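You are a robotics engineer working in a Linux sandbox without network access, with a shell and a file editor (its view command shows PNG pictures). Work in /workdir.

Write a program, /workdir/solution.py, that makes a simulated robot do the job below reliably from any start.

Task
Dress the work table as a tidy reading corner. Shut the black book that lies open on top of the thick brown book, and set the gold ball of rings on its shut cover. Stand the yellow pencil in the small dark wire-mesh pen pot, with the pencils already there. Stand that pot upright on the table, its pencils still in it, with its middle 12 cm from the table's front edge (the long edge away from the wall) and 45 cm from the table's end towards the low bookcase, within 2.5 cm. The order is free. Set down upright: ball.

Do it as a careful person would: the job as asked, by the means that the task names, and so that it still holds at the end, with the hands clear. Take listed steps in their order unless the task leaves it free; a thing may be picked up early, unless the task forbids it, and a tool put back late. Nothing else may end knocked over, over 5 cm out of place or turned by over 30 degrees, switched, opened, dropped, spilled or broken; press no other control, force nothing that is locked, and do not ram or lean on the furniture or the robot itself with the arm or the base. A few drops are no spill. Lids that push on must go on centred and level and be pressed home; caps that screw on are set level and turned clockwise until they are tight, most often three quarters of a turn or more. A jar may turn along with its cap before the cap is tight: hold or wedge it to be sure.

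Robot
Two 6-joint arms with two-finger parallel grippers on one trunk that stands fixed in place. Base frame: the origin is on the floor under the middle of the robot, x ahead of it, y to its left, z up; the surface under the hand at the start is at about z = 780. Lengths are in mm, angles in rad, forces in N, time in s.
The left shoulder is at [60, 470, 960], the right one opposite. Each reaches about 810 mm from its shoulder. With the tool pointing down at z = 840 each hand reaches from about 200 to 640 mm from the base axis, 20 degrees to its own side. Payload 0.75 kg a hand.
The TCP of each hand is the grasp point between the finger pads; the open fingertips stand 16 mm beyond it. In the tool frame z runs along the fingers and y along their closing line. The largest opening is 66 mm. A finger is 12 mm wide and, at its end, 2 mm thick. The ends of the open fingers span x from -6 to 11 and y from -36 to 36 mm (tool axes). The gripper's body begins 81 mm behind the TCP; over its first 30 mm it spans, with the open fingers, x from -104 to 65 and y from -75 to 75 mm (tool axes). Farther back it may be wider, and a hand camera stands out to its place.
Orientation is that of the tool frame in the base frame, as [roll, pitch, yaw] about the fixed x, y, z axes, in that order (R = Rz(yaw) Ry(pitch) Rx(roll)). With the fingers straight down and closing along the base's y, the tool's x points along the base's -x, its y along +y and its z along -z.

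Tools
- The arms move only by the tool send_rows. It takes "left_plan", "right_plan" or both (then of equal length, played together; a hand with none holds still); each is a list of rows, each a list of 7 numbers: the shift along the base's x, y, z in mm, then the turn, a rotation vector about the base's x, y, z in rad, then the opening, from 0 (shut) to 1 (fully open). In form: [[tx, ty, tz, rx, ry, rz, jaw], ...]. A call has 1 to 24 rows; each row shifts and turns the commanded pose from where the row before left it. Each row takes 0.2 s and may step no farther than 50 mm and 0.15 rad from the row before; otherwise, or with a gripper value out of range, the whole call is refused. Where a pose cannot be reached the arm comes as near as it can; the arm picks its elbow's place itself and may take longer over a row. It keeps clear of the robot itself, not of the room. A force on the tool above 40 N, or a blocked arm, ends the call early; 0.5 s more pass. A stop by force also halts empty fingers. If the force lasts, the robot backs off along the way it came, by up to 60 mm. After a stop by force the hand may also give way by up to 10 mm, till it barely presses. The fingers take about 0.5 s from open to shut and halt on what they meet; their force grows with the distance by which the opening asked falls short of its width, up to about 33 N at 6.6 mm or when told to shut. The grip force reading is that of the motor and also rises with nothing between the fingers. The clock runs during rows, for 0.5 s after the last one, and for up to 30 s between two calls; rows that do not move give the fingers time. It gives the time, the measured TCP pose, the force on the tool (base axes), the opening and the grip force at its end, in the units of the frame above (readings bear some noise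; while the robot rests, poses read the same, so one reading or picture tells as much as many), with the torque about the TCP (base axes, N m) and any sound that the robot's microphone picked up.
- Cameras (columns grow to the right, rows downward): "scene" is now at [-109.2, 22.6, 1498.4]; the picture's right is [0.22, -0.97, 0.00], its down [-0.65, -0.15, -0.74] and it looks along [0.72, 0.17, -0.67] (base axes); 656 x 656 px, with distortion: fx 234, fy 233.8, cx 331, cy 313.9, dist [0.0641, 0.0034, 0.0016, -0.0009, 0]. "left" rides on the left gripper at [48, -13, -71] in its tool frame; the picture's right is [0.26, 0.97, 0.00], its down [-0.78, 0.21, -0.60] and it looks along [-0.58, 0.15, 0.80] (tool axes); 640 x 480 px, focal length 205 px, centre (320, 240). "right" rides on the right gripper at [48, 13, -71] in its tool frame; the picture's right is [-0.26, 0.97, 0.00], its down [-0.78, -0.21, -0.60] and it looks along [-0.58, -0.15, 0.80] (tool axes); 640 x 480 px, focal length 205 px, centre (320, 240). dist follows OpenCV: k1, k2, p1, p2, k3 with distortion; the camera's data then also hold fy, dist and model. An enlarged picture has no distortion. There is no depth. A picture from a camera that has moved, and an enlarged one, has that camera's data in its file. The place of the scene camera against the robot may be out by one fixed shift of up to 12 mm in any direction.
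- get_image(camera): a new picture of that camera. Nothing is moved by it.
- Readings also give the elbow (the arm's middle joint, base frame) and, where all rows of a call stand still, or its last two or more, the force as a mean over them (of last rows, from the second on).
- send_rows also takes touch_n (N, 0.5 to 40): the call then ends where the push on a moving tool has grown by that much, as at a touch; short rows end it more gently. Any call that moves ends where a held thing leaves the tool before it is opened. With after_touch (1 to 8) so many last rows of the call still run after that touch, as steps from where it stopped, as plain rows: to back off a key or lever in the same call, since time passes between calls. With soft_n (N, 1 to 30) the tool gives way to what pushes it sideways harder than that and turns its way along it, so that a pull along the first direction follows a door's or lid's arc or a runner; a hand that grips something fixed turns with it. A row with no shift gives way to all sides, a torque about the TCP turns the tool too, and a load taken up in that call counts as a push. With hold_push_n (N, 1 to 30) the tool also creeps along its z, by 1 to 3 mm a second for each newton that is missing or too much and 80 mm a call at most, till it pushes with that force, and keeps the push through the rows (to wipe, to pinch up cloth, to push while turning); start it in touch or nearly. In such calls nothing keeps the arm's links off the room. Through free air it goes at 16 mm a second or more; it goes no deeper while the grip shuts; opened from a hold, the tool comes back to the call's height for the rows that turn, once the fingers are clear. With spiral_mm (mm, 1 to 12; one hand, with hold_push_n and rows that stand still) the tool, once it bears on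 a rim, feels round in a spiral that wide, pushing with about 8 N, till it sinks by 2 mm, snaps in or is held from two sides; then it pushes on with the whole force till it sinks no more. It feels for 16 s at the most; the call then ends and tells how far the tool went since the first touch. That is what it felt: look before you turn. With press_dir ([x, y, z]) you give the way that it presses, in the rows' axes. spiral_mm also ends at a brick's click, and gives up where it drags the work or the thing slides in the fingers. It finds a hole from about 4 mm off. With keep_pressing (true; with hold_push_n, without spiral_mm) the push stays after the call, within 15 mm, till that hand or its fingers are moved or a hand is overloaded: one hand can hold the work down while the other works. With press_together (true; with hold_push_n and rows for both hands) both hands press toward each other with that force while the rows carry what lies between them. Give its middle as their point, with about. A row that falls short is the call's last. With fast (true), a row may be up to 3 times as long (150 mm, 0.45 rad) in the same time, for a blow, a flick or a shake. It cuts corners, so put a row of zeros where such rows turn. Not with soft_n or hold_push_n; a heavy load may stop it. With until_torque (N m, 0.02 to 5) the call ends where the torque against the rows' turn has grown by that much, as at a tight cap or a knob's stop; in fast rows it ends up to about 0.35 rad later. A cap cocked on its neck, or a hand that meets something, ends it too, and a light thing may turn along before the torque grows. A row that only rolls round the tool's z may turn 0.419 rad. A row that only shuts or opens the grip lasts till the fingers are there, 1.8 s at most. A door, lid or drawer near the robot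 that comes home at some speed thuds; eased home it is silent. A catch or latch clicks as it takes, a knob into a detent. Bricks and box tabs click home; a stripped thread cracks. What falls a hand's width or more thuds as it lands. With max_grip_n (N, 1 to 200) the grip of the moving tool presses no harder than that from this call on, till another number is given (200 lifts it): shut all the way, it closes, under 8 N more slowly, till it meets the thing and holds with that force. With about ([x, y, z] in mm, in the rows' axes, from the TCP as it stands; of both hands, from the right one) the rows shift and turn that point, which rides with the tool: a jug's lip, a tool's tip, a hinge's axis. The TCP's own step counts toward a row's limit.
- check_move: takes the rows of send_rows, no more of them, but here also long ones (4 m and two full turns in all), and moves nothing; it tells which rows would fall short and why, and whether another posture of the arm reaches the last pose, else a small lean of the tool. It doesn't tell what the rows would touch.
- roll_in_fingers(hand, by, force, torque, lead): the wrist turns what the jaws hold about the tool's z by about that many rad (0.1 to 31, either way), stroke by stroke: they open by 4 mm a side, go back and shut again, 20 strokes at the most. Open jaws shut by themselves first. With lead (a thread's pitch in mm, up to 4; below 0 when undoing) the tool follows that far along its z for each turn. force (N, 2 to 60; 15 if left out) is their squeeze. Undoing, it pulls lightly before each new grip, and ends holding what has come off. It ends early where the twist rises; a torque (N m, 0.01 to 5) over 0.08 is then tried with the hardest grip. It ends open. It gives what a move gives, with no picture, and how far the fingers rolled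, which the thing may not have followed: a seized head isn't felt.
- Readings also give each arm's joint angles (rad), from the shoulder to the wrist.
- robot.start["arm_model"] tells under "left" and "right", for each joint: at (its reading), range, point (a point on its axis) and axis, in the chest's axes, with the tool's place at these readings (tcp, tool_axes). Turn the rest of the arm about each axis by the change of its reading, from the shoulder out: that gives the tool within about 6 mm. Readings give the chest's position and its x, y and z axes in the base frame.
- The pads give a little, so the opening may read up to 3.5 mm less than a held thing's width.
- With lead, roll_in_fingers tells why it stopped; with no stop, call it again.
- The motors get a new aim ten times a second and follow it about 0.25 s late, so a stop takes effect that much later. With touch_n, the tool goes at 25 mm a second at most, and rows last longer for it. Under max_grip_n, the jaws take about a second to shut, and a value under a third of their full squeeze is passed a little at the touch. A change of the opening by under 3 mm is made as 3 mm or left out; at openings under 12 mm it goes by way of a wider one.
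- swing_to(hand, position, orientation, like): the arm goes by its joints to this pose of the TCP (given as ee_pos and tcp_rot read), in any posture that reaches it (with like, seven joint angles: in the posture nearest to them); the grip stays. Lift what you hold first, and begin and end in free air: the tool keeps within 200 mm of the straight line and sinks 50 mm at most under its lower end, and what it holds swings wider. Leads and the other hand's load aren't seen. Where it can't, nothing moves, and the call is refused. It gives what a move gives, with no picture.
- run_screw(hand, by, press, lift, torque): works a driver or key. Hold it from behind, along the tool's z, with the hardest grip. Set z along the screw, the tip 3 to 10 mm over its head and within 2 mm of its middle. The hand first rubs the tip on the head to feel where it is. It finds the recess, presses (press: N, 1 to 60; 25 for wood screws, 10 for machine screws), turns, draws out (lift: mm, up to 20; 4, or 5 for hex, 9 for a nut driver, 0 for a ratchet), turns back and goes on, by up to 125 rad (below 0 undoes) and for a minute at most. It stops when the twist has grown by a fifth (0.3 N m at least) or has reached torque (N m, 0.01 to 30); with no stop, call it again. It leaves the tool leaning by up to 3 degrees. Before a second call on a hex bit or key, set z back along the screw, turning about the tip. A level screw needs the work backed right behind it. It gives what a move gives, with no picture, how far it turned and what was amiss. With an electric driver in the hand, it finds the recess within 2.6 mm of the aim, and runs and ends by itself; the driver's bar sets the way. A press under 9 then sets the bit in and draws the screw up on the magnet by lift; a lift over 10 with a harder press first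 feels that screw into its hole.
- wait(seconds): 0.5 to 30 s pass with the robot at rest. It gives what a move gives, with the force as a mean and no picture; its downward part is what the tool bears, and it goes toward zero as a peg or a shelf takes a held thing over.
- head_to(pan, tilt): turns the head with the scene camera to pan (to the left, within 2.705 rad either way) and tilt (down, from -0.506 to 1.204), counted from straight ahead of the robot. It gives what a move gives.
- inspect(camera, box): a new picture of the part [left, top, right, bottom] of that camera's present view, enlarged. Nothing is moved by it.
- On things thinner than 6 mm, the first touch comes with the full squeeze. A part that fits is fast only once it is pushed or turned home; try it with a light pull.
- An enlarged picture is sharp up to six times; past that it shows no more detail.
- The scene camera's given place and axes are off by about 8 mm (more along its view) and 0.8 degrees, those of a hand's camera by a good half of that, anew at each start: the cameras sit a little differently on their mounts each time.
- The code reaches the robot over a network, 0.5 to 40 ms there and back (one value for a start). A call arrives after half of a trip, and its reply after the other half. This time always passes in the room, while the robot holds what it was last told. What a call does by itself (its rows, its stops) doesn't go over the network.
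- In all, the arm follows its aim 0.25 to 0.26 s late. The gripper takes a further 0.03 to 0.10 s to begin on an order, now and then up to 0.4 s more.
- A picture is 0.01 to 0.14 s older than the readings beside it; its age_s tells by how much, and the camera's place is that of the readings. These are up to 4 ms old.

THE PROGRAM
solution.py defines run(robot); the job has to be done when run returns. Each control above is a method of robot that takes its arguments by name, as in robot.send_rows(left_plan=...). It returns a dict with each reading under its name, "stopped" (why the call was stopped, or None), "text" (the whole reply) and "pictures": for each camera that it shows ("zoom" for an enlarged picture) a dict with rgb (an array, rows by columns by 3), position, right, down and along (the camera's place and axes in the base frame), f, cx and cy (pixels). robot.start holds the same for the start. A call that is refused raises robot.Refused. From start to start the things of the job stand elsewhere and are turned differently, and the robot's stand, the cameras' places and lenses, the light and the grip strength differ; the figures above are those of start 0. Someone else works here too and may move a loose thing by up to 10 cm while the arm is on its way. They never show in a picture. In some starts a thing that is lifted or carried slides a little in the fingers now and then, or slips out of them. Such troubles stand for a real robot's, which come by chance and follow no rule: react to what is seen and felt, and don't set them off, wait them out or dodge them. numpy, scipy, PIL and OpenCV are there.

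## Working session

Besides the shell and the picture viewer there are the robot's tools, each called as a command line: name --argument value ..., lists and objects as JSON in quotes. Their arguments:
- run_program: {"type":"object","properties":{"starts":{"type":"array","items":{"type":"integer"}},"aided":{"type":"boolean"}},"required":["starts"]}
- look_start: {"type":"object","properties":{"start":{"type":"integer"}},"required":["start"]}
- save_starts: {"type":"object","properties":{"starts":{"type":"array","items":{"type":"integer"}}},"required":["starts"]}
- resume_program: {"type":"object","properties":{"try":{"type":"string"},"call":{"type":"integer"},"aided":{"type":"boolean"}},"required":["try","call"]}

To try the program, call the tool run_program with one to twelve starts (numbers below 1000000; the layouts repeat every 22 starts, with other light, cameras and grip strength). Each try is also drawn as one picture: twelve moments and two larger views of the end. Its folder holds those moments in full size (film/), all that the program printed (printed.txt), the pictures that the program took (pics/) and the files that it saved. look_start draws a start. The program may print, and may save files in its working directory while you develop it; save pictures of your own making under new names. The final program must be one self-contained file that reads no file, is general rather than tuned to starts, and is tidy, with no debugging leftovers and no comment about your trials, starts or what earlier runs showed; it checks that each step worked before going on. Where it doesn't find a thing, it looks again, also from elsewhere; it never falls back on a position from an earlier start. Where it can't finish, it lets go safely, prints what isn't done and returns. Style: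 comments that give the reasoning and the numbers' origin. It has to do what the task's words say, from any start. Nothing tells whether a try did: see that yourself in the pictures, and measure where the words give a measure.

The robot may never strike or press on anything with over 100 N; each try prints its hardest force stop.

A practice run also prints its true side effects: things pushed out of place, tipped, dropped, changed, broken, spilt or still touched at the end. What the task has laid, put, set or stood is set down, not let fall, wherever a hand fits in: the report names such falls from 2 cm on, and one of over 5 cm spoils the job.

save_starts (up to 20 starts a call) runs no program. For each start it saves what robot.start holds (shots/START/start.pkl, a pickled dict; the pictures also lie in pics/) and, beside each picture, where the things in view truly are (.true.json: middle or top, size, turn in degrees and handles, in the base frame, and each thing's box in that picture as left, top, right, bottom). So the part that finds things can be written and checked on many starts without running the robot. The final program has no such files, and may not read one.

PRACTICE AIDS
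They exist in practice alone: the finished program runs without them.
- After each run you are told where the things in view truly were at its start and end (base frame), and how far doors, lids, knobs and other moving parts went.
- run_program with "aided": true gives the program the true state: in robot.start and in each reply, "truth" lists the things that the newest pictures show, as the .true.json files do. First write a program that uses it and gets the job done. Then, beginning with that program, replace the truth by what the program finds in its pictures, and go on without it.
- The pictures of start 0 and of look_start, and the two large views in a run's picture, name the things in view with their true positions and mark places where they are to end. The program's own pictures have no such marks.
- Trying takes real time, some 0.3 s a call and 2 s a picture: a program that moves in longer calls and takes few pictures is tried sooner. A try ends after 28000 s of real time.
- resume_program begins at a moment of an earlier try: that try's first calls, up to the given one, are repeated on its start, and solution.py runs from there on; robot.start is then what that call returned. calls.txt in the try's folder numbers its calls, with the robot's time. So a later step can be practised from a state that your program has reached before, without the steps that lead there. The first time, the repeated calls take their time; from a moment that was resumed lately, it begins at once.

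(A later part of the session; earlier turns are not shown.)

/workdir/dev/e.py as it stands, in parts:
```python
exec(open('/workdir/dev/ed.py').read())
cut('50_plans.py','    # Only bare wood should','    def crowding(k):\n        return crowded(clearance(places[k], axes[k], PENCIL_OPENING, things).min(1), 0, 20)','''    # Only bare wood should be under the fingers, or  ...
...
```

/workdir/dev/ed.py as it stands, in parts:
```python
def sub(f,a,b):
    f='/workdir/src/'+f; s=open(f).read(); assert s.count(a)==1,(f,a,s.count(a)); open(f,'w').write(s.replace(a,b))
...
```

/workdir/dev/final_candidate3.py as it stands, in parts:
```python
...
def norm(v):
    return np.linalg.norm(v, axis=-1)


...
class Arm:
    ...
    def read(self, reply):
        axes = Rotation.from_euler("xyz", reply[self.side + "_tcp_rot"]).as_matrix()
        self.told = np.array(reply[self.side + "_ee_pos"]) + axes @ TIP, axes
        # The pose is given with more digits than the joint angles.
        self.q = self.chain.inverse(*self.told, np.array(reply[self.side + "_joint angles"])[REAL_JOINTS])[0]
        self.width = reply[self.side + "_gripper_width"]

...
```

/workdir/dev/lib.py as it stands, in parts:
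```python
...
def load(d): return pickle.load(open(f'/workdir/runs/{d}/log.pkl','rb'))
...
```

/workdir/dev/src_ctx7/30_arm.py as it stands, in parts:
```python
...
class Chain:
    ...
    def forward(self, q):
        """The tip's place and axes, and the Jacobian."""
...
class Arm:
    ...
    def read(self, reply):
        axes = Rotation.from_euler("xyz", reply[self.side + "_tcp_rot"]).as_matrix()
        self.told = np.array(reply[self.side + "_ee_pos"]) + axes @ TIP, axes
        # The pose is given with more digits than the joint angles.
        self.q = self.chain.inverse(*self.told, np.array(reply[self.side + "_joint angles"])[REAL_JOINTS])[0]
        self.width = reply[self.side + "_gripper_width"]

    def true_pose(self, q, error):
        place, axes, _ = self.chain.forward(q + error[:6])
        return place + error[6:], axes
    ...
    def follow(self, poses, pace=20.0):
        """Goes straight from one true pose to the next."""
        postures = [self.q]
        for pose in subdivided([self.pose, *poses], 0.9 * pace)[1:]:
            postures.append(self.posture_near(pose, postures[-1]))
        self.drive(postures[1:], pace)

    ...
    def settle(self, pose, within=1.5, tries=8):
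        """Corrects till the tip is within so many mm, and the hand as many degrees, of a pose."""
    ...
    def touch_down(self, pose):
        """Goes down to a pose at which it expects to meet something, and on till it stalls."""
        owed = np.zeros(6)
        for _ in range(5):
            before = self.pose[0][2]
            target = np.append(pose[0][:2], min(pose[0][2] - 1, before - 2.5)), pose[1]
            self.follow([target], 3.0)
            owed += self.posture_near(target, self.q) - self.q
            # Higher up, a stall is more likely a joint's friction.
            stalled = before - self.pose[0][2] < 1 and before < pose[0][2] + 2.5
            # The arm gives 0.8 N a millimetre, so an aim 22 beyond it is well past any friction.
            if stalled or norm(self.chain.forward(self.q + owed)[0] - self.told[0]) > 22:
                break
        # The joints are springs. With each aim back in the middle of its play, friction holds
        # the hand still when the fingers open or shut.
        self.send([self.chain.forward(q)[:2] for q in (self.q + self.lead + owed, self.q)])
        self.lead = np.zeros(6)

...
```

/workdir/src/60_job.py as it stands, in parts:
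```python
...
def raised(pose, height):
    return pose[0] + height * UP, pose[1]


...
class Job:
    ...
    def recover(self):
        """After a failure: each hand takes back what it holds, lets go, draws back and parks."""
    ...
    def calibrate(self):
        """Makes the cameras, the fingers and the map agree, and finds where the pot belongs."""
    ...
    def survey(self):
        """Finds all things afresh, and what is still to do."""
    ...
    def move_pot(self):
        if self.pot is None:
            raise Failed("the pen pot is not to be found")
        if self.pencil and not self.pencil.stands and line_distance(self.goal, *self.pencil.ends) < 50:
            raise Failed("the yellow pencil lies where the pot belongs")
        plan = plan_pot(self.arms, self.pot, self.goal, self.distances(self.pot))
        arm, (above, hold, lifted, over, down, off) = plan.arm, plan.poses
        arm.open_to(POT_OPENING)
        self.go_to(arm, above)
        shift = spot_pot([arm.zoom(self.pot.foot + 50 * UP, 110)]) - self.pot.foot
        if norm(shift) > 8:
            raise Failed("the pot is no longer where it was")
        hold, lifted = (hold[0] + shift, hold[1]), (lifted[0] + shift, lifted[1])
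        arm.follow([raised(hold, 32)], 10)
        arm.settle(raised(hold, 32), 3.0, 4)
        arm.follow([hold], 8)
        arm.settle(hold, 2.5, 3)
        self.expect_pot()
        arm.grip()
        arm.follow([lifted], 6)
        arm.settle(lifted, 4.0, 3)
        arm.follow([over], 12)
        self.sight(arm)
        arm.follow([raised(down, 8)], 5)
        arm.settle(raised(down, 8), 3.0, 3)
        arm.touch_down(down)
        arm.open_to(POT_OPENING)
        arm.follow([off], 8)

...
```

```bash
cd /workdir && cat src/50_plans.py && cat mk && ls dev src
```

```text
# ---------------------------------------------------------------- choosing how to take hold

def finger_points(opening, backs):
    """Points on each of the tapering fingers, in the tip's axes, at these distances from their ends."""
    side, back, across, thick = lattice([-1, 1], backs, [0, 0.5, 1], [0, 1]).T
    return np.column_stack([across * (10 + 0.365 * back) - 5 - 0.145 * back,
                            side * (opening / 2 + thick * (1.4 + 0.38 * back)), -back]).reshape(2, -1, 3)


def hand_points(opening):
    """Points on the hand in the tip's axes: the fingers, then the body with the bracket on its
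    -x side, the camera on its +x side, and the wrist."""
    return np.concatenate([*finger_points(opening, [0, 4, 8, 14, 22, 32, 45, 60, 80]),
                           lattice([-35, 0, 35], np.linspace(-75, 75, 7), [-97, -124, -150]),
                           lattice([-60, -82, -104], [-24, 0, 24], [-97, -135]),
                           lattice([45, 68], [-35, 0, 35], [-75, -100]),
                           *[ring(38, 8)[0] - back * UP for back in (180, 215, 250)]])


def clearance(places, axes, opening, distances):
    """How clear of things the hand is at each pose. Its place is known best at the fingers'
    ends, so each point has to keep away by a further tenth of its distance from there."""
    points = hand_points(opening)
    world = places[..., None, :] + points @ np.swapaxes(axes, -1, -2)
    return (np.min([distance(world) for distance in distances], axis=0) + 0.1 * points[:, 2]).min(-1)


def above_table(points):
    return points[..., 2] - TABLE_Z


def off_robot(points):
    """The distance from where the arms won't go: within 30 of the deck that they stand on, which
    ends at x = 178 and z = 800, and within 100 of their own upright axes."""
    deck = box_distance(points, 0, np.eye(3), [-500, -700, 0], [178, 700, 800]) - 30
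    return np.minimum(deck, np.hypot(points[..., 0] - 60, abs(points[..., 1]) - 470) - 100)


class Plan:
    """An arm and the poses that it is to go through, with the numbers that they came from."""

    def __init__(self, cost, arm, places, axes, x):
        self.cost, self.arm, self.poses, self.x = cost, arm, list(zip(places, axes)), x


def choose(arms, tried, places, axes, costs, crowding, what):
    """The best of the paths (path, pose) that an arm can follow. To its own cost each adds that of
    crowding(indices), which is dearer to work out, of an awkward posture and of having failed."""
    best = None
    order = np.argsort(costs)
    for batch in np.array_split(order, len(order) // 150 + 1):
        if best and best.cost < costs[batch[0]]:
            break
        total = costs[batch] + crowding(batch)
        for arm in arms:
            near = (norm(places[batch] - 216 * axes[batch][..., 2] - arm.chain.shoulder) < 610).all(1)
            near &= total < (best.cost if best else np.inf)
            k = batch[near]
            if not len(k):
                continue
            q, slack = arm.posture(places[k], axes[k])
            slack = np.where(abs(np.diff(q, axis=1)).max((1, 2)) < 2.0, slack.min(1), -1)
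            value = np.where(slack > 0.08, total[near] + 3 * np.maximum(0.45 - slack, 0), np.inf)
            for place, frame in arm.approaches:
                value += (norm(places[k, 0] - place) < 30) & (norm(turn_vector(axes[k, 0] @ frame.T)) < 0.3)
            if value.min() < (best.cost if best else np.inf):
                index = k[value.argmin()]
                best = Plan(value.min(), arm, places[index], axes[index], tried[index])
    if best is None:
        raise Failed(f"no arm has a clear way to {what}")
    return best


def crowded(gap, least, ample):
    """The cost of a gap: none when it is ample, and no way through under the least."""
    return np.where(gap < least, np.inf, 3 * np.clip((ample - gap) / (ample - least), 0, 1) ** 2)


FORK_ENTRY, FORK_OPENING, FORK_DEPTH = 52.0, 40.0, 24.0


def fork_poses(book, x, angles):
    """Poses of the hand as a fork over a side edge of the cover: it slopes down along the hinge
    and rolls with the cover. x: the edge (-1 or 1), which way up the hand is (-1 or 1), the
    distance from the hinge, the slope, and how much the hand is skewed at the start and the end."""
    edge, flip, radius, slope, first, last = x.T[:, :, None, None]
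    skew = last + (first - last) * angles[..., None] / book.angle
    along = (-edge * book.side * np.cos(skew) + book.out * np.sin(skew)) * np.cos(slope) - UP * np.sin(slope)
    normal = book.radial(angles - np.pi / 2)
    axes = tool_frame(along, flip * normal)
    # The cover runs askew between the fingers, with equal play to both.
    sine = (along * normal).sum(-1, keepdims=True)
    aside = flip * axes[..., 1] * sine / np.sqrt(1 - sine ** 2) / 2
    rim = book.hinge + radius * book.radial(angles) + edge * book.side * Book.LENGTH / 2 + normal * Book.BOARD / 2
    return rim + FORK_DEPTH * (along - aside), axes


def plan_cover(arms, book, things):
    """The fork's way in (two poses), round (ten) and out (two)."""
    skews = np.linspace(-0.6, 0.6, 7)
    tried = lattice([-1, 1], [-1, 1], [50, 65, 80, 95], [0.5, 0.65, 0.8], skews, skews)
    radius, slope = tried[:, 2], tried[:, 3]
    # At the end the lower finger is 5 above the page; it draws out level and lets the cover down.
    lowest = FORK_DEPTH / 2 * np.sin(slope) + (FORK_OPENING / 2 + 1.4) * np.cos(slope) + 1.2
    end = np.arcsin((Book.PAGE[2] + 5 + lowest - Book.TOP) / radius)
    shares = np.array([1, 1, *np.linspace(1, 0, 10), 0, 0])
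    places, axes = fork_poses(book, tried, end[:, None] + np.outer(book.angle - end, shares))
    places[:, :2] -= axes[:, :2, :, 2] * [[80], [45]]
    places[:, -2:] -= 30 * unit(axes[:, -2:, :, 2] * [1, 1, 0])
    places[:, -1] -= 45 * axes[:, -1, :, 2]
    # With the camera uppermost half way round, the hand sees the table throughout.
    costs = (1.0 * (axes[:, 7, 2, 0] < 0) + abs(radius - 80) / 30 + 3 * (slope - 0.5)
             + 1.5 * abs(tried[:, 4:]).sum(1))

    def crowding(k):
        return (crowded(clearance(places[k], axes[k], FORK_ENTRY, [above_table] + things).min(1), 0, 20)
                + crowded(clearance(places[k, :6], axes[k, :6], FORK_ENTRY, [book.stack_distance]).min(1), 0, 10))

    return choose(arms, tried, places, axes, costs, crowding, "the cover")


POT_OPENING, POT_DEPTH, POT_LIFT = 30.0, 24.0, 17.0


def plan_pot(arms, pot, goal, things):
    """The pot is wider than the hand opens, so its wall is pinched. The poses: above the hold,
    at it, lifted, over the goal, down, and above that."""
    tried = lattice(np.arange(0, 2 * np.pi, np.pi / 12), np.linspace(-0.6, 0.6, 7), [-1, 1], [-0.5, 0, 0.5])
    bearing, lean, flip, twist = tried.T[:, :, None]
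    out, tangent = heading(bearing[:, 0]), heading(bearing[:, 0] + np.pi / 2)
    held = tool_frame(tangent * np.sin(lean) - UP * np.cos(lean), flip * out)
    # Leaning fingers cross the wall aslant; the middle of that stretch is square to the wall.
    hold = out * Pot.RADIUS + tangent * POT_DEPTH / 2 * np.tan(lean) + (Pot.HEIGHT - POT_DEPTH) * UP
    spin = yaw(twist[:, 0])
    places = np.stack([pot.foot + hold] * 3 + [goal + spun(spin, hold)] * 3, 1)
    places += np.outer([65, 0, POT_LIFT, POT_LIFT, 0, 65], UP)
    axes = np.stack([held] * 3 + [spin @ held] * 3, 1)
    costs = (3 * lean ** 2 + abs(twist))[:, 0]

    def crowding(k):
        return (crowded(clearance(places[k, :2], axes[k, :2], POT_OPENING, [pot.pencil_distance]).min(1), 0, 15)
                + crowded(clearance(places[k], axes[k], POT_OPENING, things).min(1), 0, 20))

    return choose(arms, tried, places, axes, costs, crowding, "the pot")


PENCIL_OPENING, PENCIL_NARROW = 24.0, 13.0


def plan_pencil(arm, pencil, table, things):
    """The pencil is taken near the end that is to be its top, by a hand that leans towards that
    end: standing it up then leaves the hand sloping down, with its camera on top. The poses: above
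    the hold, on the table with the fingers wide and narrow, tipped, and drawn clear of the cloth.
    x begins with the way (-1 or 1) of the end that is to go down."""
    tried = lattice([-1, 1], [108, 118, 128, 138], np.arange(0.15, 0.86, 0.1), np.linspace(-0.45, 0.45, 7))
    way, length, lean, roll = tried.T[:, :, None]
    down = way * pencil.direction
    aside = np.cross(UP, down)
    axes = turn(roll * down) @ tool_frame(down * np.sin(lean) - UP * np.cos(lean), aside)
    grip = pencil.middle - down * (length - Pencil.HALF)

    def covered(middles):
        """How much of the table round these points of the pencil is not bare wood."""
        along, across = lattice([-10, 0, 10], [-17, -12, 12, 17]).T[:, :, None]
        points = middles[:, None] + along * down[:, None] + across * aside[:, None]
        return 1 - sample(table.wood, map_pixels(points)).mean(1, keepdims=True)

    # The fingers' lower corners rest on the table, so that the pads reach under the pencil's middle.
    level = grip * [1, 1, 0] + 2 * down + UP * (TABLE_Z + 5 * np.sin(lean))
    wide, narrow = [level + UP * (opening / 2 + 1.4) * abs(np.sin(roll))
                    for opening in (PENCIL_OPENING, PENCIL_NARROW)]
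    # An end that lies on the cloth may be snagged in it, and would lift it. That end is tipped
    # 8 down and drawn out lengthwise, so that the table wipes the cloth off.
    snag = 1.0 * (covered(pencil.middle - 75 * down) > 0.3) - (covered(pencil.middle + 75 * down) > 0.3)
    tipped = turn(aside * 8 * abs(snag) / (length - (1 + snag) * Pencil.HALF)) @ axes
    places = np.stack([wide + 60 * UP, wide, narrow, narrow, narrow + 45 * snag * down], 1)
    axes = np.stack([axes] * 3 + [tipped] * 2, 1)
    # Only bare wood should be under the fingers, or they would take the cloth along. The pinch
    # can press a snagged end down only from near by. Point up is how the other pencils stand.
    costs = (6 * covered(grip) + 2 * (snag < 0) + 0.5 * (way > 0) + abs(length - 128) / 20
             + 3 * abs(lean - 0.55) + 3 * abs(roll) + 20 * roll ** 2)

    def crowding(k):
        return crowded(clearance(places[k], axes[k], PENCIL_OPENING, things).min(1), 0, 20)

    return choose([arm], tried, places, axes, costs[:, 0], crowding, "the pencil")


def plan_standing(arm, pencil, pot, things):
    """How the arm stands the pencil that it holds, lower end first, on the freest spot of the
    pot's floor. The poses: with that end over the rim, just over the floor, and the hand drawn back."""
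    spots = pot.foot + lattice(np.arange(-30, 31, 2), np.arange(-30, 31, 2), [0])
    shadows = Pot(pot.foot, pot.pencils * [1, 1, 0] + TABLE_Z * UP)
    spot = spots[np.minimum(Pot.RADIUS - 2 - norm(spots - pot.foot), shadows.pencil_distance(spots)).argmax()]
    place, held = arm.pose
    tried = lattice(np.arange(-np.pi, np.pi, np.pi / 12), [4, 10, 16])
    spin = yaw(tried[:, 0]) @ shortest_turn(pencil.direction, -UP)
    places = spot + np.outer(Pot.FLOOR + tried[:, 1], UP) + spin @ (place - pencil.ends[1])
    axes = np.stack([spin @ held] * 3, 1)
    places = np.stack([places + (Pot.HEIGHT + 15) * UP, places, places - 50 * axes[:, 0, :, 2]], 1)
    # Side on to the head, the pencil shows how it has slid in the fingers.
    costs = tried[:, 1] / 6 + 1.5 * (1 - abs(axes[:, 0, 0, 1])) + norm(turn_vector(spin)) / 4

    def crowding(k):
        return crowded(clearance(places[k], axes[k], PENCIL_OPENING, things + [pot.distance]).min(1), 0, 15)

    return choose([arm], tried, places, axes, costs, crowding, "the pot's mouth")


BALL_OPENING, BALL_DEPTH, BALL_LIFT, BALL_BACK = 20.0, 6.0, 15.0, 35.0


def ball_holds(ball):
    """Pinches across the band of one of the two fixed rings, in the ball's axes: their numbers,
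    places, axes and costs. The other rings leave the fingers room only away from the pins."""
    tried = lattice([0, 1], np.arange(0, 2 * np.pi, np.pi / 24), np.linspace(-0.8, 0.8, 9), [-1, 1])
    own = Ball(np.zeros(3), np.eye(3), ball.swivels)
    which, lean = tried[:, 0].astype(int), tried[:, 2:3]
    frames = frames_round(own.normals[which])
    out, normal = spun(np.swapaxes(frames, 1, 2), heading(tried[:, 1])), frames[:, 2]
    axes = tool_frame(np.cross(normal, out) * np.sin(lean) - out * np.cos(lean), tried[:, 3:] * normal)
    places = out * Ball.RADII[which, None] + BALL_DEPTH * axes[:, :, 2]
    fingers = np.concatenate([*finger_points(BALL_OPENING, [0, 3, 6, 10, 15, 22]), *finger_points(Ball.BAND, [0, 3])])
    points = places[:, None] + fingers @ np.swapaxes(axes, 1, 2)
    gaps = np.where(which, own.gap(points, 1).min(1), own.gap(points, 0).min(1))
    # Held at its own top, the ball hangs upright without twisting the pinch.
    costs = crowded(gaps, 0.5, 6) + 3 * np.arccos(np.clip(out @ Ball.UPRIGHT, -1, 1)) + 1.5 * abs(lean[:, 0])
    keep = np.isfinite(costs)
    return tried[keep], places[keep], axes[keep], costs[keep]


def plan_ball(arms, ball, spot, things):
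    """A hold from which the hand can stand the ball upright on a spot. The poses: before the hold,
    at it, lifted as high as the spot asks, turning (three), over the spot, on it, and drawn back."""
    holds, own_places, own_axes, costs = ball_holds(ball)
    offsets, axes = own_places @ ball.axes.T, ball.axes @ own_axes
    things = things + [above_table, off_robot]
    for back in (0, BALL_BACK):
        gaps = clearance(ball.middle + offsets - back * axes[:, :, 2], axes, BALL_OPENING, things)
        costs = costs + crowded(gaps, 0, 15) / 2
    tried = lattice(np.flatnonzero(np.isfinite(costs)), np.linspace(-1.6, 1.6, 9))
    if not len(tried):
        raise Failed("the ball lies so that no ring can be pinched")
    k = tried[:, 0].astype(int)
    standing = spot + Ball.STANDS * UP
    lifted = np.append(ball.middle[:2], max(standing[2], ball.middle[2]) + BALL_LIFT)
    middles = np.array([ball.middle] * 2 + [lifted] * 4 + [standing + BALL_LIFT * UP, standing, standing])
    whole = turn_vector(yaw(tried[:, 1]) @ shortest_turn(ball.up, UP))
    spins = turn(whole[:, None] * np.array([0, 0, 0, 1 / 3, 2 / 3, 1, 1, 1, 1])[:, None])
    places, axes = middles + spun(spins, offsets[k, None]), spins @ axes[k, None]
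    places[:, [0, -1]] -= BALL_BACK * axes[..., 2][:, [0, -1]]

    def crowding(k):
        return crowded(clearance(places[k, 3:], axes[k, 3:], BALL_OPENING, things).min(1), 0, 15)

    return choose(arms, np.column_stack([holds[k], tried[:, 1]]), places, axes, costs[k] + norm(whole), crowding,
                  "the ball")
#!/bin/sh
cd /workdir; if [ -n "$1" ]; then cat src/*.py dev/log.py dev/$1.py > solution.py; else cat src/*.py > solution.py; fi; python dev/check.py
dev:
ball0.py
ball1.py
balls.pkl
ballshots.pkl
balltruth.py
base.py
check.py
cue.py
drop.py
drop112.pkl
drop113.pkl
e.py
ed.py
final_candidate.py
final_candidate2.py
final_candidate3.py
fing.py
fing2.py
fing3.py
fr.py
full.py
lib.py
loc.py
loc10.pkl
loc19.pkl
loc2.py
loc3.pkl
log.py
look_023_start110.pkl
look_023_start112.pkl
look_023_start113.pkl
look_023_start119.pkl
look_025_start122.pkl
look_025_start124.pkl
look_025_start126.pkl
look_025_start129.pkl
look_025_start137.pkl
look_025_start159.pkl
looks.pkl
mkset.py
p1.py
p2.py
p3.py
q.py
q2.py
q3.py
q4.py
r1.py
r10.py
r11.py
r2.py
r3.py
r4.py
r5.py
r6.py
r7.py
r8.py
r9.py
set1.py
set2.py
solution_023.py
spy.py
src_ctx5
src_ctx7
t1.py
t2.py
t3.py
vote.py

src:
10_geometry.py
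20_table.py
30_arm.py
40_things.py
45_ball.py
50_plans.py
60_job.py
```

```bash
cd /workdir && for d in 036_start232 037_start232 038_start232 039_start235 034_start232 034_start235; do echo == $d; cut -c1-400 runs/$d/printed.txt | head -20; done; ls runs/*/log.pkl | wc -l; ls runs/*/log.pkl | tail -30; cat dev/log.py
```

```text
== 036_start232
None [336.0, 134.4, 880.6] [-3.079, 0.595, 2.939] [0.0, 5.6, 33.5] [0.34, 0.13, 0.35] [1.059, 0.201, 0.0, 2.084, -0.822, 0.546, 1.485]
== 037_start232
None [334.7, 144.4, 904.7] [-3.105, 0.595, 2.936] [4.0, -4.5, -9.1] [-0.2, -0.08, -0.21] [1.058, 0.133, 0.0, 2.079, -0.75, 0.621, 1.393]
== 038_start232
None [335.0, 138.0, 881.7] [-3.093, 0.579, 2.937] [1.3, 3.6, 20.6] [0.18, 0.04, 0.28] [1.056, 0.195, 0.0, 2.079, -0.784, 0.569, 1.447]
== 039_start235
None [320.6, 182.5, 904.4] [-3.065, 0.386, -3.086] [8.6, -11.3, -3.7] [0.06, 0.11, 0.08] [0.981, 0.077, 0.0, 2.079, -0.422, 0.761, 1.295]
== 034_start232
Trying to stand the pot in its place: the left arm was stopped: stopped in row 6 (left hand): the force on the tool passed its limit at 40 N (the readings are from after the stop); the commanded pose is now the measured one.
The reading corner is dressed.
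== 034_start235
Trying to stand the pot in its place: the left arm was stopped: stopped in row 6 (left hand): the force on the tool passed its limit at 40 N (the readings are from after the stop); the commanded pose is now the measured one.
The reading corner is dressed.
64
runs/022_start37/log.pkl
runs/022_start39/log.pkl
runs/022_start40/log.pkl
runs/022_start42/log.pkl
runs/022_start43/log.pkl
runs/023_start110/log.pkl
runs/023_start112/log.pkl
runs/023_start113/log.pkl
runs/023_start115/log.pkl
runs/023_start118/log.pkl
runs/023_start119/log.pkl
runs/025_start122/log.pkl
runs/025_start124/log.pkl
runs/025_start126/log.pkl
runs/025_start129/log.pkl
runs/025_start137/log.pkl
runs/025_start159/log.pkl
runs/026_start110/log.pkl
runs/026_start112/log.pkl
runs/026_start113/log.pkl
runs/027_start113/log.pkl
runs/027_start119/log.pkl
runs/027_start124/log.pkl
runs/027_start137/log.pkl
runs/028_start113/log.pkl
runs/028_start122/log.pkl
runs/028_start126/log.pkl
runs/030_start200/log.pkl
runs/035_start232/log.pkl
runs/035_start235/log.pkl


import pickle
class Log:
    def __init__(s,robot): s._r=robot; s.start=robot.start; s.Refused=robot.Refused; s.L=[('start',{},robot.start)]
    def __getattr__(s,n):
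        def f(**k):
            r=getattr(s._r,n)(**k); s.L.append((n,k,r)); return r
        return f
    def note(s,name,x): s.L.append(('note',name,x))
    def save(s): pickle.dump(s.L,open('log.pkl','wb'))
np.set_printoptions(precision=1,suppress=True,linewidth=170)
np.set_printoptions(precision=1,suppress=True,linewidth=170)
def plain(x): return dict(x.__dict__,VIEW=1) if isinstance(x,View) else {k:plain(v) for k,v in x.items()} if isinstance(x,dict) else [plain(v) for v in x] if isinstance(x,(list,tuple)) else x
_run=globals().get("run")
def run(robot):
    robot=Log(robot)
    try: go(robot)
    finally: robot.save()
```

```bash
cd /workdir && cat > dev/r12.py <<'E'
exec(open('/workdir/dev/lib.py').read())
import os
for p in sorted(glob.glob('/workdir/runs/02[2-8]*/log.pkl')+glob.glob('/workdir/runs/03*/log.pkl')):
    d=p.split('/')[-2]
    L=[x for x in load(d) if x[0]!='note']
    # first grip, then the first opening after it
    state=0; out=[]
    for i,(c,k,r) in enumerate(L):
        if c=='send_rows':
            s='left' if 'left_plan' in k else 'right'; P=np.array(k[s+'_plan'])
            if state==0 and P[-1,6]==0: state=1; z0=r[s+'_ee_pos'][2]
            if state==1:
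                out.append(f"{r[s+'_ee_pos'][2]-z0:.1f}/{r[s+'_force'][2]:.0f}")
                if P[-1,6]>0: break
        elif state==1: out.append('|')
    print(d,' '.join(out))
E
python dev/r12.py
```

```text
022_start32 0.0/8 12.6/-7 13.3/-2 31.5/-3 31.6/-3 | 12.4/6 8.3/-0 0.8/10 0.9/12 0.8/0 0.8/0
022_start33 0.0/0 19.3/-8 20.1/-8 43.6/-5 43.7/-3 | 15.5/6 11.6/4 5.7/6 4.4/9 4.2/14 4.5/0 4.2/-1
022_start35 0.0/3 9.1/-7 8.7/-4 15.9/-3 33.8/-2 33.7/-4 | 10.2/5 0.0/10 -0.1/11 -0.1/-2 -0.1/1
022_start37 0.0/4 7.7/-7 12.6/-8 15.8/-1 33.5/-2 32.9/-2 | 12.0/6 7.5/5 -1.0/8 -1.1/10 -1.1/-1 -1.1/-2
022_start39 0.0/6 14.9/-8 27.5/-3 27.4/-3 | 11.4/9 9.3/21 6.4/29 -2.8/22 -4.5/28 -5.7/26 -5.7/-1 -5.6/-2
022_start40 0.0/2 7.0/-9 14.3/-10 40.2/-5 40.4/-4 | 7.4/5 4.5/14 4.2/19 3.6/22 3.0/26 3.3/-3 2.7/-2
022_start42 0.0/4 4.3/-9 18.8/-6 36.7/-3 36.7/-2 | 7.4/5 0.2/8 0.5/10 0.4/-4 0.1/-4
022_start43 0.0/9 5.7/-9 14.1/-7 37.8/-2 37.6/-3 | 12.9/7 5.8/2 6.3/-3 10.3/-3 2.9/8 1.6/8 1.1/10 1.2/-3 1.1/1
023_start110 0.0/4 8.0/-7 9.3/-4 18.8/-3 37.9/-2 37.7/-1 | 12.3/7 7.5/2 2.2/10 1.8/12 1.8/-0 2.1/0
023_start112 0.0/8 7.1/-7 8.2/-3 13.3/-8 36.2/-6 36.2/-5 | 8.3/6 3.6/2 0.5/11 -0.1/16 -0.5/20 -0.9/21 -1.5/23 -0.8/1 -0.6/0
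023_start113 0.0/7 10.1/-7 16.7/-6 32.4/-2 32.4/-3 | 7.9/5 0.0/10 0.0/12 0.1/-2 0.2/0
023_start115 0.0/1 6.7/-9 15.4/-10 34.3/-1 34.3/-2 | 9.9/6 0.1/9 -0.3/15 0.0/-4 0.3/-0
023_start118 0.0/8 5.7/-8 10.6/-7 18.4/-3 38.5/-5 38.5/-5 | 12.4/5 8.4/1 2.5/10 2.7/12 2.7/1 3.0/-0
023_start119 0.0/8 7.0/-7 11.4/-5 15.1/-2 34.1/-1 33.9/-2 | 9.4/6 4.8/2 -0.7/10 -0.8/11 -0.7/3 -1.5/0
025_start122 0.0/6 9.5/-5 8.4/-1 8.4/-7 11.1/-3 37.4/-4 37.1/-4 | 9.5/7 3.7/5 -0.6/13 -0.7/17 -0.8/17 -1.0/19 -1.3/22 -1.0/3 -1.1/1
025_start124 0.0/4 19.0/-8 27.0/-5 26.8/-7 | 12.3/5 0.7/10 0.6/13 0.7/2 1.1/-2
025_start126 0.0/2 5.1/-9 18.5/-4 31.8/-4 31.8/-5 | 5.4/5 -1.8/8 -1.9/7 -1.5/-1 -1.3/-2
025_start129 0.0/5 15.4/-8 29.0/-3 28.7/-3 | 11.4/6 0.9/6 -0.1/6 0.1/6 0.3/-3 0.5/-3
025_start137 0.0/-0 3.8/-10 16.5/-8 38.3/-2 38.0/-1 | 12.8/7 6.3/-2 6.7/-8 4.6/6 0.6/8 0.5/8 0.7/-1 0.8/-4
025_start159 0.0/2 13.9/-8 12.1/-1 18.5/-1 37.2/-1 37.2/-2 | 12.9/6 1.4/6 0.0/12 0.0/17 0.2/-1 0.0/-4
026_start110 0.0/0 5.0/-10 15.7/-10 28.4/-3 30.0/-2
026_start112 0.0/4 11.6/-6 10.0/-2 11.8/-8 17.8/-5 22.1/-3 24.0/-5
026_start113 0.0/-0 3.1/-8 13.7/-7 22.4/-3 24.3/-2
027_start113 0.0/7 11.8/-4 12.5/-3 18.3/-3 19.2/-3 20.4/-4
027_start119 0.0/9 11.2/-7 11.6/-3 20.1/-3 21.0/-4
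027_start124 0.0/1 10.2/-9 20.0/-4 35.4/-3 35.2/-6
027_start137 0.0/-0 8.6/-8 12.3/-10 21.0/-1 23.7/-1 25.8/-1
028_start113 0.0/3 6.4/-8 14.1/-2 19.1/-3 21.4/-3
028_start122 0.0/8 1.1/-2 5.8/-4 7.6/-3
028_start126 0.0/4 9.2/-7 10.5/-8 15.8/-7 23.1/-4 25.5/-6
030_start200 0.0/8 5.7/-6 6.2/-5 15.3/-8 35.9/-6 35.9/-6 | 8.4/7 2.5/7 0.8/17 0.2/18 -0.5/24 -0.7/29 -0.1/3 0.2/2
035_start232 0.0/5 9.7/-6 12.3/-4 17.0/-5 37.0/-3 36.6/-5 | 12.8/6 6.5/3 2.2/10 1.2/10 1.2/-1 1.6/1
035_start235 0.0/7 12.9/-4 18.3/-4 27.0/-3 26.1/-3 | 12.2/6 8.1/5 0.5/14 0.1/13 0.0/-1 -0.1/1
```

```bash
cd /workdir && cat > dev/r13.py <<'E'
exec(open('/workdir/dev/lib.py').read())
free=[];rows=[]
for p in sorted(glob.glob('/workdir/runs/02[2-8]*/log.pkl')+glob.glob('/workdir/runs/03*/log.pkl')):
    d=p.split('/')[-2]
    L=[x for x in load(d) if x[0]!='note']
    last={}
    for i,(c,k,r) in enumerate(L):
        if c=='send_rows':
            s='left' if 'left_plan' in k else 'right'; P=np.array(k[s+'_plan'])
            z=r[s+'_ee_pos'][2]; f=r[s+'_force'][2]; dz=P[:,2].sum(); moved=z-last.get(s,z); last[s]=z
            rows.append((d,i,z,f,dz,moved,P[-1,6]))
R=np.array([r[2:] for r in rows])
down=(R[:,2]<-5)&(R[:,3]<0.8*R[:,2])
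print(down.sum(),np.percentile(R[down,1],[50,90,99,100]))
for r in rows:
    if r[3]>13: print(r[0],r[1],'z %.0f F %.0f asked %.1f moved %.1f jaw %.2f'%r[2:])
E
python dev/r13.py | head -120
```

```text
898 [ 4.3  6.6  9.2 22.1]
022_start33 77 z 866 F 14 asked -2.6 moved -0.2 jaw 0.00
022_start39 68 z 879 F 21 asked -11.9 moved -2.1 jaw 0.00
022_start39 69 z 876 F 29 asked -9.8 moved -2.9 jaw 0.00
022_start39 70 z 867 F 22 asked -6.9 moved -9.2 jaw 0.00
022_start39 71 z 865 F 28 asked -2.3 moved -1.7 jaw 0.00
022_start39 72 z 864 F 26 asked -2.5 moved -1.2 jaw 0.00
022_start40 73 z 874 F 14 asked -9.5 moved -2.9 jaw 0.00
022_start40 74 z 874 F 19 asked -6.7 moved -0.3 jaw 0.00
022_start40 75 z 873 F 22 asked -5.9 moved -0.6 jaw 0.00
022_start40 76 z 872 F 26 asked -5.8 moved -0.6 jaw 0.00
023_start112 74 z 868 F 16 asked -5.4 moved -0.6 jaw 0.00
023_start112 75 z 868 F 20 asked -4.6 moved -0.4 jaw 0.00
023_start112 76 z 868 F 21 asked -4.2 moved -0.4 jaw 0.00
023_start112 77 z 867 F 23 asked -3.8 moved -0.6 jaw 0.00
023_start115 72 z 871 F 15 asked -2.5 moved -0.4 jaw 0.00
025_start122 77 z 871 F 17 asked -4.4 moved -0.1 jaw 0.00
025_start122 78 z 871 F 17 asked -4.4 moved -0.1 jaw 0.00
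025_start122 79 z 871 F 19 asked -4.1 moved -0.2 jaw 0.00
025_start122 80 z 870 F 22 asked -3.9 moved -0.3 jaw 0.00
025_start122 214 z 935 F 14 asked -2.2 moved -0.4 jaw 0.00
025_start124 127 z 799 F 15 asked -2.5 moved -0.5 jaw 0.36
025_start159 75 z 868 F 17 asked -2.4 moved 0.0 jaw 0.00
026_start110 110 z 872 F 15 asked -2.5 moved -0.2 jaw 0.00
026_start112 161 z 802 F 15 asked -5.5 moved -0.3 jaw 0.36
026_start112 192 z 802 F 13 asked 1.2 moved 0.1 jaw 0.36
026_start113 316 z 1016 F 14 asked -179.7 moved -19.3 jaw 0.30
026_start113 317 z 1016 F 14 asked 0.0 moved -0.2 jaw 0.30
026_start113 320 z 1016 F 14 asked -160.8 moved -0.2 jaw 0.30
026_start113 322 z 1016 F 14 asked -145.1 moved -0.1 jaw 0.30
026_start113 324 z 1016 F 13 asked -60.1 moved -0.1 jaw 0.30
026_start113 428 z 855 F 13 asked -12.4 moved -0.1 jaw 0.30
026_start113 429 z 855 F 14 asked -11.4 moved 0.0 jaw 0.30
026_start113 431 z 855 F 13 asked -19.5 moved 0.0 jaw 0.30
026_start113 434 z 854 F 16 asked 0.0 moved 1.7 jaw 0.30
027_start113 72 z 890 F 14 asked -23.8 moved -3.0 jaw 0.00
027_start113 73 z 890 F 27 asked -20.2 moved -0.1 jaw 0.00
027_start113 74 z 890 F 24 asked 0.0 moved -0.1 jaw 0.00
027_start113 75 z 888 F 13 asked 19.1 moved -1.1 jaw 0.00
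027_start113 76 z 886 F 24 asked -30.2 moved -2.9 jaw 0.00
027_start113 77 z 881 F 29 asked -16.6 moved -4.7 jaw 0.00
027_start113 78 z 880 F 37 asked -12.1 moved -1.1 jaw 0.00
027_start113 79 z 880 F 20 asked 34.9 moved 0.2 jaw 0.00
027_start119 70 z 892 F 14 asked -21.8 moved -0.2 jaw 0.00
027_start119 71 z 889 F 17 asked -16.0 moved -3.3 jaw 0.00
027_start119 111 z 869 F 14 asked -4.8 moved -0.5 jaw 0.00
027_start124 109 z 871 F 16 asked -2.3 moved 0.0 jaw 0.00
027_start137 107 z 869 F 16 asked -2.5 moved -0.2 jaw 0.00
028_start113 76 z 891 F 18 asked -23.8 moved -1.7 jaw 0.00
028_start122 292 z 939 F 14 asked -7.9 moved -7.1 jaw 0.00
028_start122 293 z 939 F 15 asked -2.5 moved -0.3 jaw 0.00
028_start126 312 z 936 F 13 asked -16.9 moved -0.5 jaw 0.00
030_start200 74 z 870 F 17 asked -8.0 moved -1.7 jaw 0.00
030_start200 75 z 869 F 18 asked -6.5 moved -0.6 jaw 0.00
030_start200 76 z 868 F 24 asked -5.8 moved -0.7 jaw 0.00
030_start200 77 z 868 F 29 asked -5.1 moved -0.2 jaw 0.00
035_start235 70 z 871 F 14 asked -9.6 moved -7.6 jaw 0.00
035_start235 71 z 870 F 13 asked -2.5 moved -0.4 jaw 0.00
035_start235 123 z 799 F 14 asked -4.4 moved -0.3 jaw 0.36
```

```bash
cd /workdir && cp -r src dev/src_ctx8 && python - <<'E'
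exec(open('/workdir/dev/ed.py').read())
sub('30_arm.py','''        self.width = reply[self.side + "_gripper_width"]
''','''        self.width = reply[self.side + "_gripper_width"]
        # On the way down through free air, friction alone reads as up to 10 N from below.
        self.bears = reply[self.side + "_force"][2] > 16
''')
sub('30_arm.py','''        """Goes down to a pose at which it expects to meet something, and on till it stalls."""''',
'''        """Goes down to a pose near which it expects to meet something, till it bears on it or stalls."""''')
sub('30_arm.py','''            if stalled or norm(self.chain.forward(self.q + owed)[0] - self.told[0]) > 22:''',
'''            if self.bears or stalled or norm(self.chain.forward(self.q + owed)[0] - self.told[0]) > 22:''')
sub('60_job.py','''        arm.follow([raised(down, 8)], 5)
        arm.settle(raised(down, 8), 3.0, 3)
''','''        # It may have slid down by most of the pinch's depth, so the table is felt for from that high.
        arm.follow([raised(down, 20)], 5)
        arm.settle(raised(down, 20), 3.0, 3)
''')
E
cat dev/full.py; cat > dev/shallow.py <<'E'

_plan_pot=plan_pot
def plan_pot(*a):
    p=_plan_pot(*a)
    for i in (1,2): p.poses[i]=raised(p.poses[i],12)
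    return p
def go(robot):
    job=Job(robot); job.calibrate(); job.survey(); job.move_pot(); job.recover(); job.survey()
    print('off',(job.pot.foot-job.goal).round(1))
    L=robot.L; state=0; out=[]
    for c,k,r in L:
        if c=='send_rows':
            s='left' if 'left_plan' in k else 'right'; P=np.array(k[s+'_plan'])
            if state==0 and P[-1,6]==0: state=1; z0=r[s+'_ee_pos'][2]
            if state==1:
                out.append(f"{r[s+'_ee_pos'][2]-z0:.1f}/{r[s+'_force'][2]:.0f}")
                if P[-1,6]>0: break
        elif state==1: out.append('|')
    print(' '.join(out))
E
./mk shallow
```

```text
import sys
np.set_printoptions(precision=1)
_F=open('dev.txt','w'); _R=[None]
def _say(*a): print(len(_R[0].L),*a,file=_F,flush=True)
def _spy(owner,name,fmt):
    f=getattr(owner,name) if owner else globals()[name]
    def w(*a,**k):
        try: r=f(*a,**k)
        except Failed as e: _say(name,'FAILED',e); raise
        t=fmt(r,*a)
        if t is not None: _say(name,t)
        return r
    setattr(owner,name,w) if owner else globals().__setitem__(name,w)
for _n in ('plan_pot','plan_cover','plan_pencil','plan_standing','plan_ball'): _spy(None,_n,lambda p,*a:f'{p.arm.side} {[round(float(v),2) for v in p.x]} {p.cost:.1f}')
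_spy(None,'find_ball',lambda r,v,m:f'{len(v)} {r[0].middle} tilt {np.degrees(r[0].tilt):.1f} share {r[2]:.2f}')
_spy(None,'refit_pencil',lambda r,v,p,*a:f'{r[0].ends[1]-p.ends[1]} {r[1]:.2f}')
_spy(None,'find_pot',lambda r,*a:None)
_spy(None,'find_book',lambda r,*a:None)
_spy(None,'find_pencil',lambda r,*a:None)
_spy(None,'standing_pencil',lambda r,v,p:f'{r[0]:.2f}' if r[0]>0.2 else None)
_spy(None,'pot_near',lambda r,v,f:f'{r[1]-f} {r[0]:.2f}' if sys._getframe(2).f_code.co_name=='expect_pot' else None)
_spy(None,'refit_ball',lambda r,v,b,p,x:f'{(r.middle-b.middle)@p[1]} {np.degrees(turn_vector(r.axes@b.axes.T))@p[1]}')
_spy(Job,'survey',lambda r,j:f'pot {j.pot and j.pot.foot[:2]-j.goal[:2]} pencil {j.pencil and j.pencil.middle} book {j.book and j.book.x[:2]} {j.book and np.degrees(j.book.x[2:])} ball {j.ball_middle}')
_spy(Arm,'touch_down',lambda r,a,p:f'{a.pose[0]-p[0]} {np.degrees(norm(turn_vector(a.pose[1]@p[1].T))):.1f}')
_spy(Job,'go_to',lambda r,j,a,p:f'{norm(a.pose[0]-p[0]):.0f}')
_spy(Arm,'grip',lambda r,a:f'{a.width}')
_spy(Arm,'sight',lambda r,*a:None if len(r[1])>100 else f'only {len(r[1])}')
_spy(Arm,'send',lambda r,*a:None)
_spy(Arm,'settle',lambda r,a,p,*x:None if r else f'short {(a.pose[0]-p[0])@p[1]}')
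def go(robot):
    _R[0]=robot; _run(robot)
ok 2097 lines
```

run_program --starts '[232,235,39]'

```text
start 232: the program ran to its end; ended at 113 s after 87 calls; force stops 0; side effects: none; picture: runs/040_start232/film.png
truly, at the start (base frame, mm): pencil middle [548.0, 130.0, 784.0], turned -90.0 degrees; pen pot middle [530.0, 0.0, 829.0], turned -90.0 degrees; cover of marsh and meadowsweet middle [346.0, -199.0, 834.0], turned to 185.0 degrees (shut 0.0, open 185.0); ring ball ornament middle [317.0, -394.0, 829.0], turned -48.0 degrees; book middle [479.0, -200.0, 825.0], turned -91.0 degrees; work table top top [616.0, -150.0, 780.0], turned -90.0 degrees; pencil middle [520.0, -16.0, 857.0], turned -91.0 degrees; pencil middle [533.0, -17.0, 856.0], turned -99.0 degrees; pages of marsh and meadowsweet middle [477.0, -200.0, 833.0], turned to -0.0 degrees (shut 0.0, open 180.0); cover of the far side of the moor middle [474.0, -200.0, 819.0], turned to -0.0 degrees (shut 0.0, open 185.0); middle swivel ring middle [317.0, -394.0, 829.0], turned to 0.0 degrees (shut 0.0, open 360.0); inner swivel ring middle [317.0, -394.0, 829.0], turned to -0.0 degrees (shut 0.0, open 360.0); outer swivel ring middle [317.0, -394.0, 829.0], turned to -0.0 degrees (shut 0.0, open 360.0); pages of the far side of the moor middle [468.0, -200.0, 809.0], turned to -0.0 degrees (shut 0.0, open 180.0); book middle [470.0, -200.0, 790.0], turned -90.0 degrees
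truly, at the end (base frame, mm): pencil middle [548.0, 130.0, 784.0], turned -90.0 degrees; pen pot middle [327.0, 97.0, 829.0], turned -86.0 degrees; cover of marsh and meadowsweet middle [346.0, -199.0, 834.0], turned to 185.0 degrees (shut 0.0, open 185.0); ring ball ornament middle [317.0, -394.0, 829.0], turned -48.0 degrees; book middle [479.0, -200.0, 825.0], turned -91.0 degrees; work table top top [616.0, -150.0, 780.0], turned -90.0 degrees; middle swivel ring middle [317.0, -394.0, 829.0], turned to 0.0 degrees (shut 0.0, open 360.0); inner swivel ring middle [317.0, -394.0, 829.0], turned to -0.0 degrees (shut 0.0, open 360.0); outer swivel ring middle [317.0, -394.0, 829.0], turned to -0.0 degrees (shut 0.0, open 360.0); sponge middle [520.0, -625.0, 796.0]; loan card middle [530.0, -410.0, 781.0], turned -96.0 degrees; spray bottle middle [530.0, -775.0, 915.0], turned 110.0 degrees; rubber stamp middle [605.0, -515.0, 819.0], turned -78.0 degrees
truly, parts that move: cover of marsh and meadowsweet turns from 0 (shut) to 185 (open) degrees: 185 at the start, 185 to 185 on the way, 185 at the end; pages of marsh and meadowsweet turns from 0 (shut) to 180 (open) degrees: -0 at the start, -0 to -0 on the way, -0 at the end; cover of the far side of the moor turns from 0 (shut) to 185 (open) degrees: -0 at the start, -0 to -0 on the way, -0 at the end; middle swivel ring turns from 0 (shut) to 360 (open) degrees: 0 at the start, 0 to 0 on the way, 0 at the end; inner swivel ring turns from 0 (shut) to 360 (open) degrees: -0 at the start, -0 to -0 on the way, -0 at the end; outer swivel ring turns from 0 (shut) to 360 (open) degrees: -0 at the start, -0 to -0 on the way, -0 at the end; pages of the far side of the moor turns from 0 (shut) to 180 (open) degrees: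 -0 at the start, -0 to -0 on the way, -0 at the end; pages of the orchard diary turns from 0 (shut) to 180 (open) degrees: -0 at the start, -0 to -0 on the way, -0 at the end
off [ 3.9 -2.1  0. ]
0.0/6 5.0/-9 13.7/-9 19.6/-4 24.0/-8 24.0/-9 | 13.6/3 9.3/1 -1.4/19 -1.2/0 -1.2/-1

start 235: the program ran to its end; ended at 110 s after 86 calls; force stops 0; side effects: none; picture: runs/040_start235/film.png
truly, at the start (base frame, mm): pencil middle [540.0, 188.0, 784.0], turned 180.0 degrees; pen pot middle [530.0, 50.0, 829.0], turned -90.0 degrees; cover of marsh and meadowsweet middle [350.0, -151.0, 859.0], turned to 163.2 degrees (shut 0.0, open 185.0); ring ball ornament middle [280.0, -246.0, 828.0], turned 68.0 degrees; book middle [479.0, -151.0, 825.0], turned -90.0 degrees; work table top top [616.0, -100.0, 780.0], turned -90.0 degrees; middle swivel ring middle [280.0, -246.0, 828.0], turned to -0.0 degrees (shut 0.0, open 360.0); outer swivel ring middle [280.0, -246.0, 828.0], turned to -0.0 degrees (shut 0.0, open 360.0); inner swivel ring middle [280.0, -246.0, 828.0], turned to -0.0 degrees (shut 0.0, open 360.0); pages of marsh and meadowsweet middle [477.0, -151.0, 833.0], turned to -0.0 degrees (shut 0.0, open 180.0); cover of the far side of the moor middle [474.0, -150.0, 819.0], turned to -0.0 degrees (shut 0.0, open 185.0); pages of the far side of the moor middle [468.0, -150.0, 809.0], turned to -0.0 degrees (shut 0.0, open 180.0); book middle [470.0, -150.0, 790.0], turned -90.0 degrees; pencil middle [520.0, 34.0, 857.0], turned -91.0 degrees; loan card middle [530.0, -360.0, 781.0], turned -96.0 degrees; pencil middle [533.0, 33.0, 856.0], turned -99.0 degrees
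truly, at the end (base frame, mm): pencil middle [540.0, 188.0, 784.0], turned 180.0 degrees; pen pot middle [328.0, 143.0, 829.0], turned -88.0 degrees; cover of marsh and meadowsweet middle [350.0, -151.0, 859.0], turned to 163.2 degrees (shut 0.0, open 185.0); ring ball ornament middle [280.0, -246.0, 828.0], turned 68.0 degrees; book middle [479.0, -151.0, 825.0], turned -90.0 degrees; work table top top [616.0, -100.0, 780.0], turned -90.0 degrees; spray bottle trigger middle [543.0, -759.0, 1005.0], turned to -0.0 degrees (shut 0.0, open 20.0); spray bottle middle [530.0, -725.0, 915.0], turned 110.0 degrees; sponge middle [520.0, -575.0, 796.0]; middle swivel ring middle [280.0, -246.0, 828.0], turned to -0.0 degrees (shut 0.0, open 360.0); inner swivel ring middle [280.0, -246.0, 828.0], turned to -0.0 degrees (shut 0.0, open 360.0); outer swivel ring middle [280.0, -246.0, 828.0], turned to -0.0 degrees (shut 0.0, open 360.0); loan card middle [530.0, -360.0, 781.0], turned -96.0 degrees; rubber stamp middle [605.0, -465.0, 819.0], turned -78.0 degrees; pencil middle [318.0, 127.0, 857.0], turned -90.0 degrees; pencil middle [331.0, 127.0, 856.0], turned -97.0 degrees
truly, parts that move: cover of marsh and meadowsweet turns from 0 (shut) to 185 (open) degrees: 163.2 at the start, 163.2 to 163.2 on the way, 163.2 at the end; middle swivel ring turns from 0 (shut) to 360 (open) degrees: -0 at the start, -0 to -0 on the way, -0 at the end; outer swivel ring turns from 0 (shut) to 360 (open) degrees: -0 at the start, -0 to -0 on the way, -0 at the end; inner swivel ring turns from 0 (shut) to 360 (open) degrees: -0 at the start, -0 to -0 on the way, -0 at the end; pages of marsh and meadowsweet turns from 0 (shut) to 180 (open) degrees: -0 at the start, -0 to -0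 on the way, -0 at the end; cover of the far side of the moor turns from 0 (shut) to 185 (open) degrees: -0 at the start, -0 to -0 on the way, -0 at the end; pages of the far side of the moor turns from 0 (shut) to 180 (open) degrees: -0 at the start, -0 to -0 on the way, -0 at the end; pages of mending old books turns from 0 (shut) to 180 (open) degrees: -0 at the start, -0 to -0 on the way, -0 at the end
off [ 7.6 -4.2  0. ]
0.0/2 13.1/-8 9.5/-5 14.8/-8 25.2/-2 25.2/-2 | 7.7/6 -2.5/26 -2.1/-1 -1.5/-1

start 39: the program ran to its end; ended at 115 s after 89 calls; force stops 0; side effects: none; picture: runs/040_start39/film.png
truly, at the start (base frame, mm): pencil middle [541.0, 243.0, 784.0], turned -68.0 degrees; pen pot middle [530.0, 100.0, 829.0], turned -90.0 degrees; cover of marsh and meadowsweet middle [349.0, -102.0, 858.0], turned to 164.1 degrees (shut 0.0, open 185.0); ring ball ornament middle [272.0, -195.0, 828.0], turned 15.0 degrees; book middle [479.0, -101.0, 825.0], turned -90.0 degrees; work table top top [616.0, -50.0, 780.0], turned -90.0 degrees; inner swivel ring middle [272.0, -195.0, 828.0], turned to -0.0 degrees (shut 0.0, open 360.0); outer swivel ring middle [272.0, -195.0, 828.0], turned to -0.0 degrees (shut 0.0, open 360.0); middle swivel ring middle [272.0, -195.0, 828.0], turned to -0.0 degrees (shut 0.0, open 360.0); pencil middle [520.0, 84.0, 857.0], turned -91.0 degrees; pencil middle [533.0, 83.0, 856.0], turned -99.0 degrees; pages of marsh and meadowsweet middle [477.0, -101.0, 833.0], turned to -0.0 degrees (shut 0.0, open 180.0); cover of the far side of the moor middle [474.0, -100.0, 819.0], turned to -0.0 degrees (shut 0.0, open 185.0); pages of the far side of the moor middle [468.0, -100.0, 809.0], turned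 to -0.0 degrees (shut 0.0, open 180.0); book middle [470.0, -100.0, 790.0], turned -90.0 degrees
truly, at the end (base frame, mm): pencil middle [541.0, 243.0, 784.0], turned -68.0 degrees; pen pot middle [326.0, 195.0, 829.0], turned -80.0 degrees; cover of marsh and meadowsweet middle [349.0, -102.0, 858.0], turned to 164.1 degrees (shut 0.0, open 185.0); ring ball ornament middle [272.0, -195.0, 828.0], turned 15.0 degrees; book middle [479.0, -101.0, 825.0], turned -90.0 degrees; work table top top [616.0, -50.0, 780.0], turned -90.0 degrees; spray bottle trigger middle [542.0, -710.0, 1005.0], turned to -0.0 degrees (shut 0.0, open 20.0); spray bottle middle [530.0, -675.0, 915.0], turned 110.0 degrees; sponge middle [520.0, -525.0, 796.0]; pencil middle [317.0, 181.0, 859.0], turned -83.0 degrees; pencil middle [325.0, 179.0, 856.0], turned -99.0 degrees; inner swivel ring middle [272.0, -195.0, 828.0], turned to -0.0 degrees (shut 0.0, open 360.0); outer swivel ring middle [272.0, -195.0, 828.0], turned to -0.0 degrees (shut 0.0, open 360.0); middle swivel ring middle [272.0, -195.0, 828.0], turned to -0.0 degrees (shut 0.0, open 360.0)
truly, parts that move: cover of marsh and meadowsweet turns from 0 (shut) to 185 (open) degrees: 164.1 at the start, 164.1 to 164.1 on the way, 164.1 at the end; inner swivel ring turns from 0 (shut) to 360 (open) degrees: -0 at the start, -0 to -0 on the way, -0 at the end; outer swivel ring turns from 0 (shut) to 360 (open) degrees: -0 at the start, -0 to -0 on the way, -0 at the end; middle swivel ring turns from 0 (shut) to 360 (open) degrees: -0 at the start, -0 to -0 on the way, -0 at the end; pages of marsh and meadowsweet turns from 0 (shut) to 180 (open) degrees: -0 at the start, -0 to -0 on the way, -0 at the end; cover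 of the far side of the moor turns from 0 (shut) to 185 (open) degrees: -0 at the start, -0 to -0 on the way, -0 at the end; pages of the far side of the moor turns from 0 (shut) to 180 (open) degrees: -0 at the start, -0 to -0 on the way, -0 at the end; spray bottle trigger turns from 0 (shut) to 20 (open) degrees: -0 at the start, -0 to -0 on the way, -0 at the end
off [ 5.8 -2.7  0. ]
0.0/0 5.8/-10 18.4/-10 26.2/-2 25.6/-2 | 11.0/6 -0.7/26 -0.9/2 -0.6/-2
```

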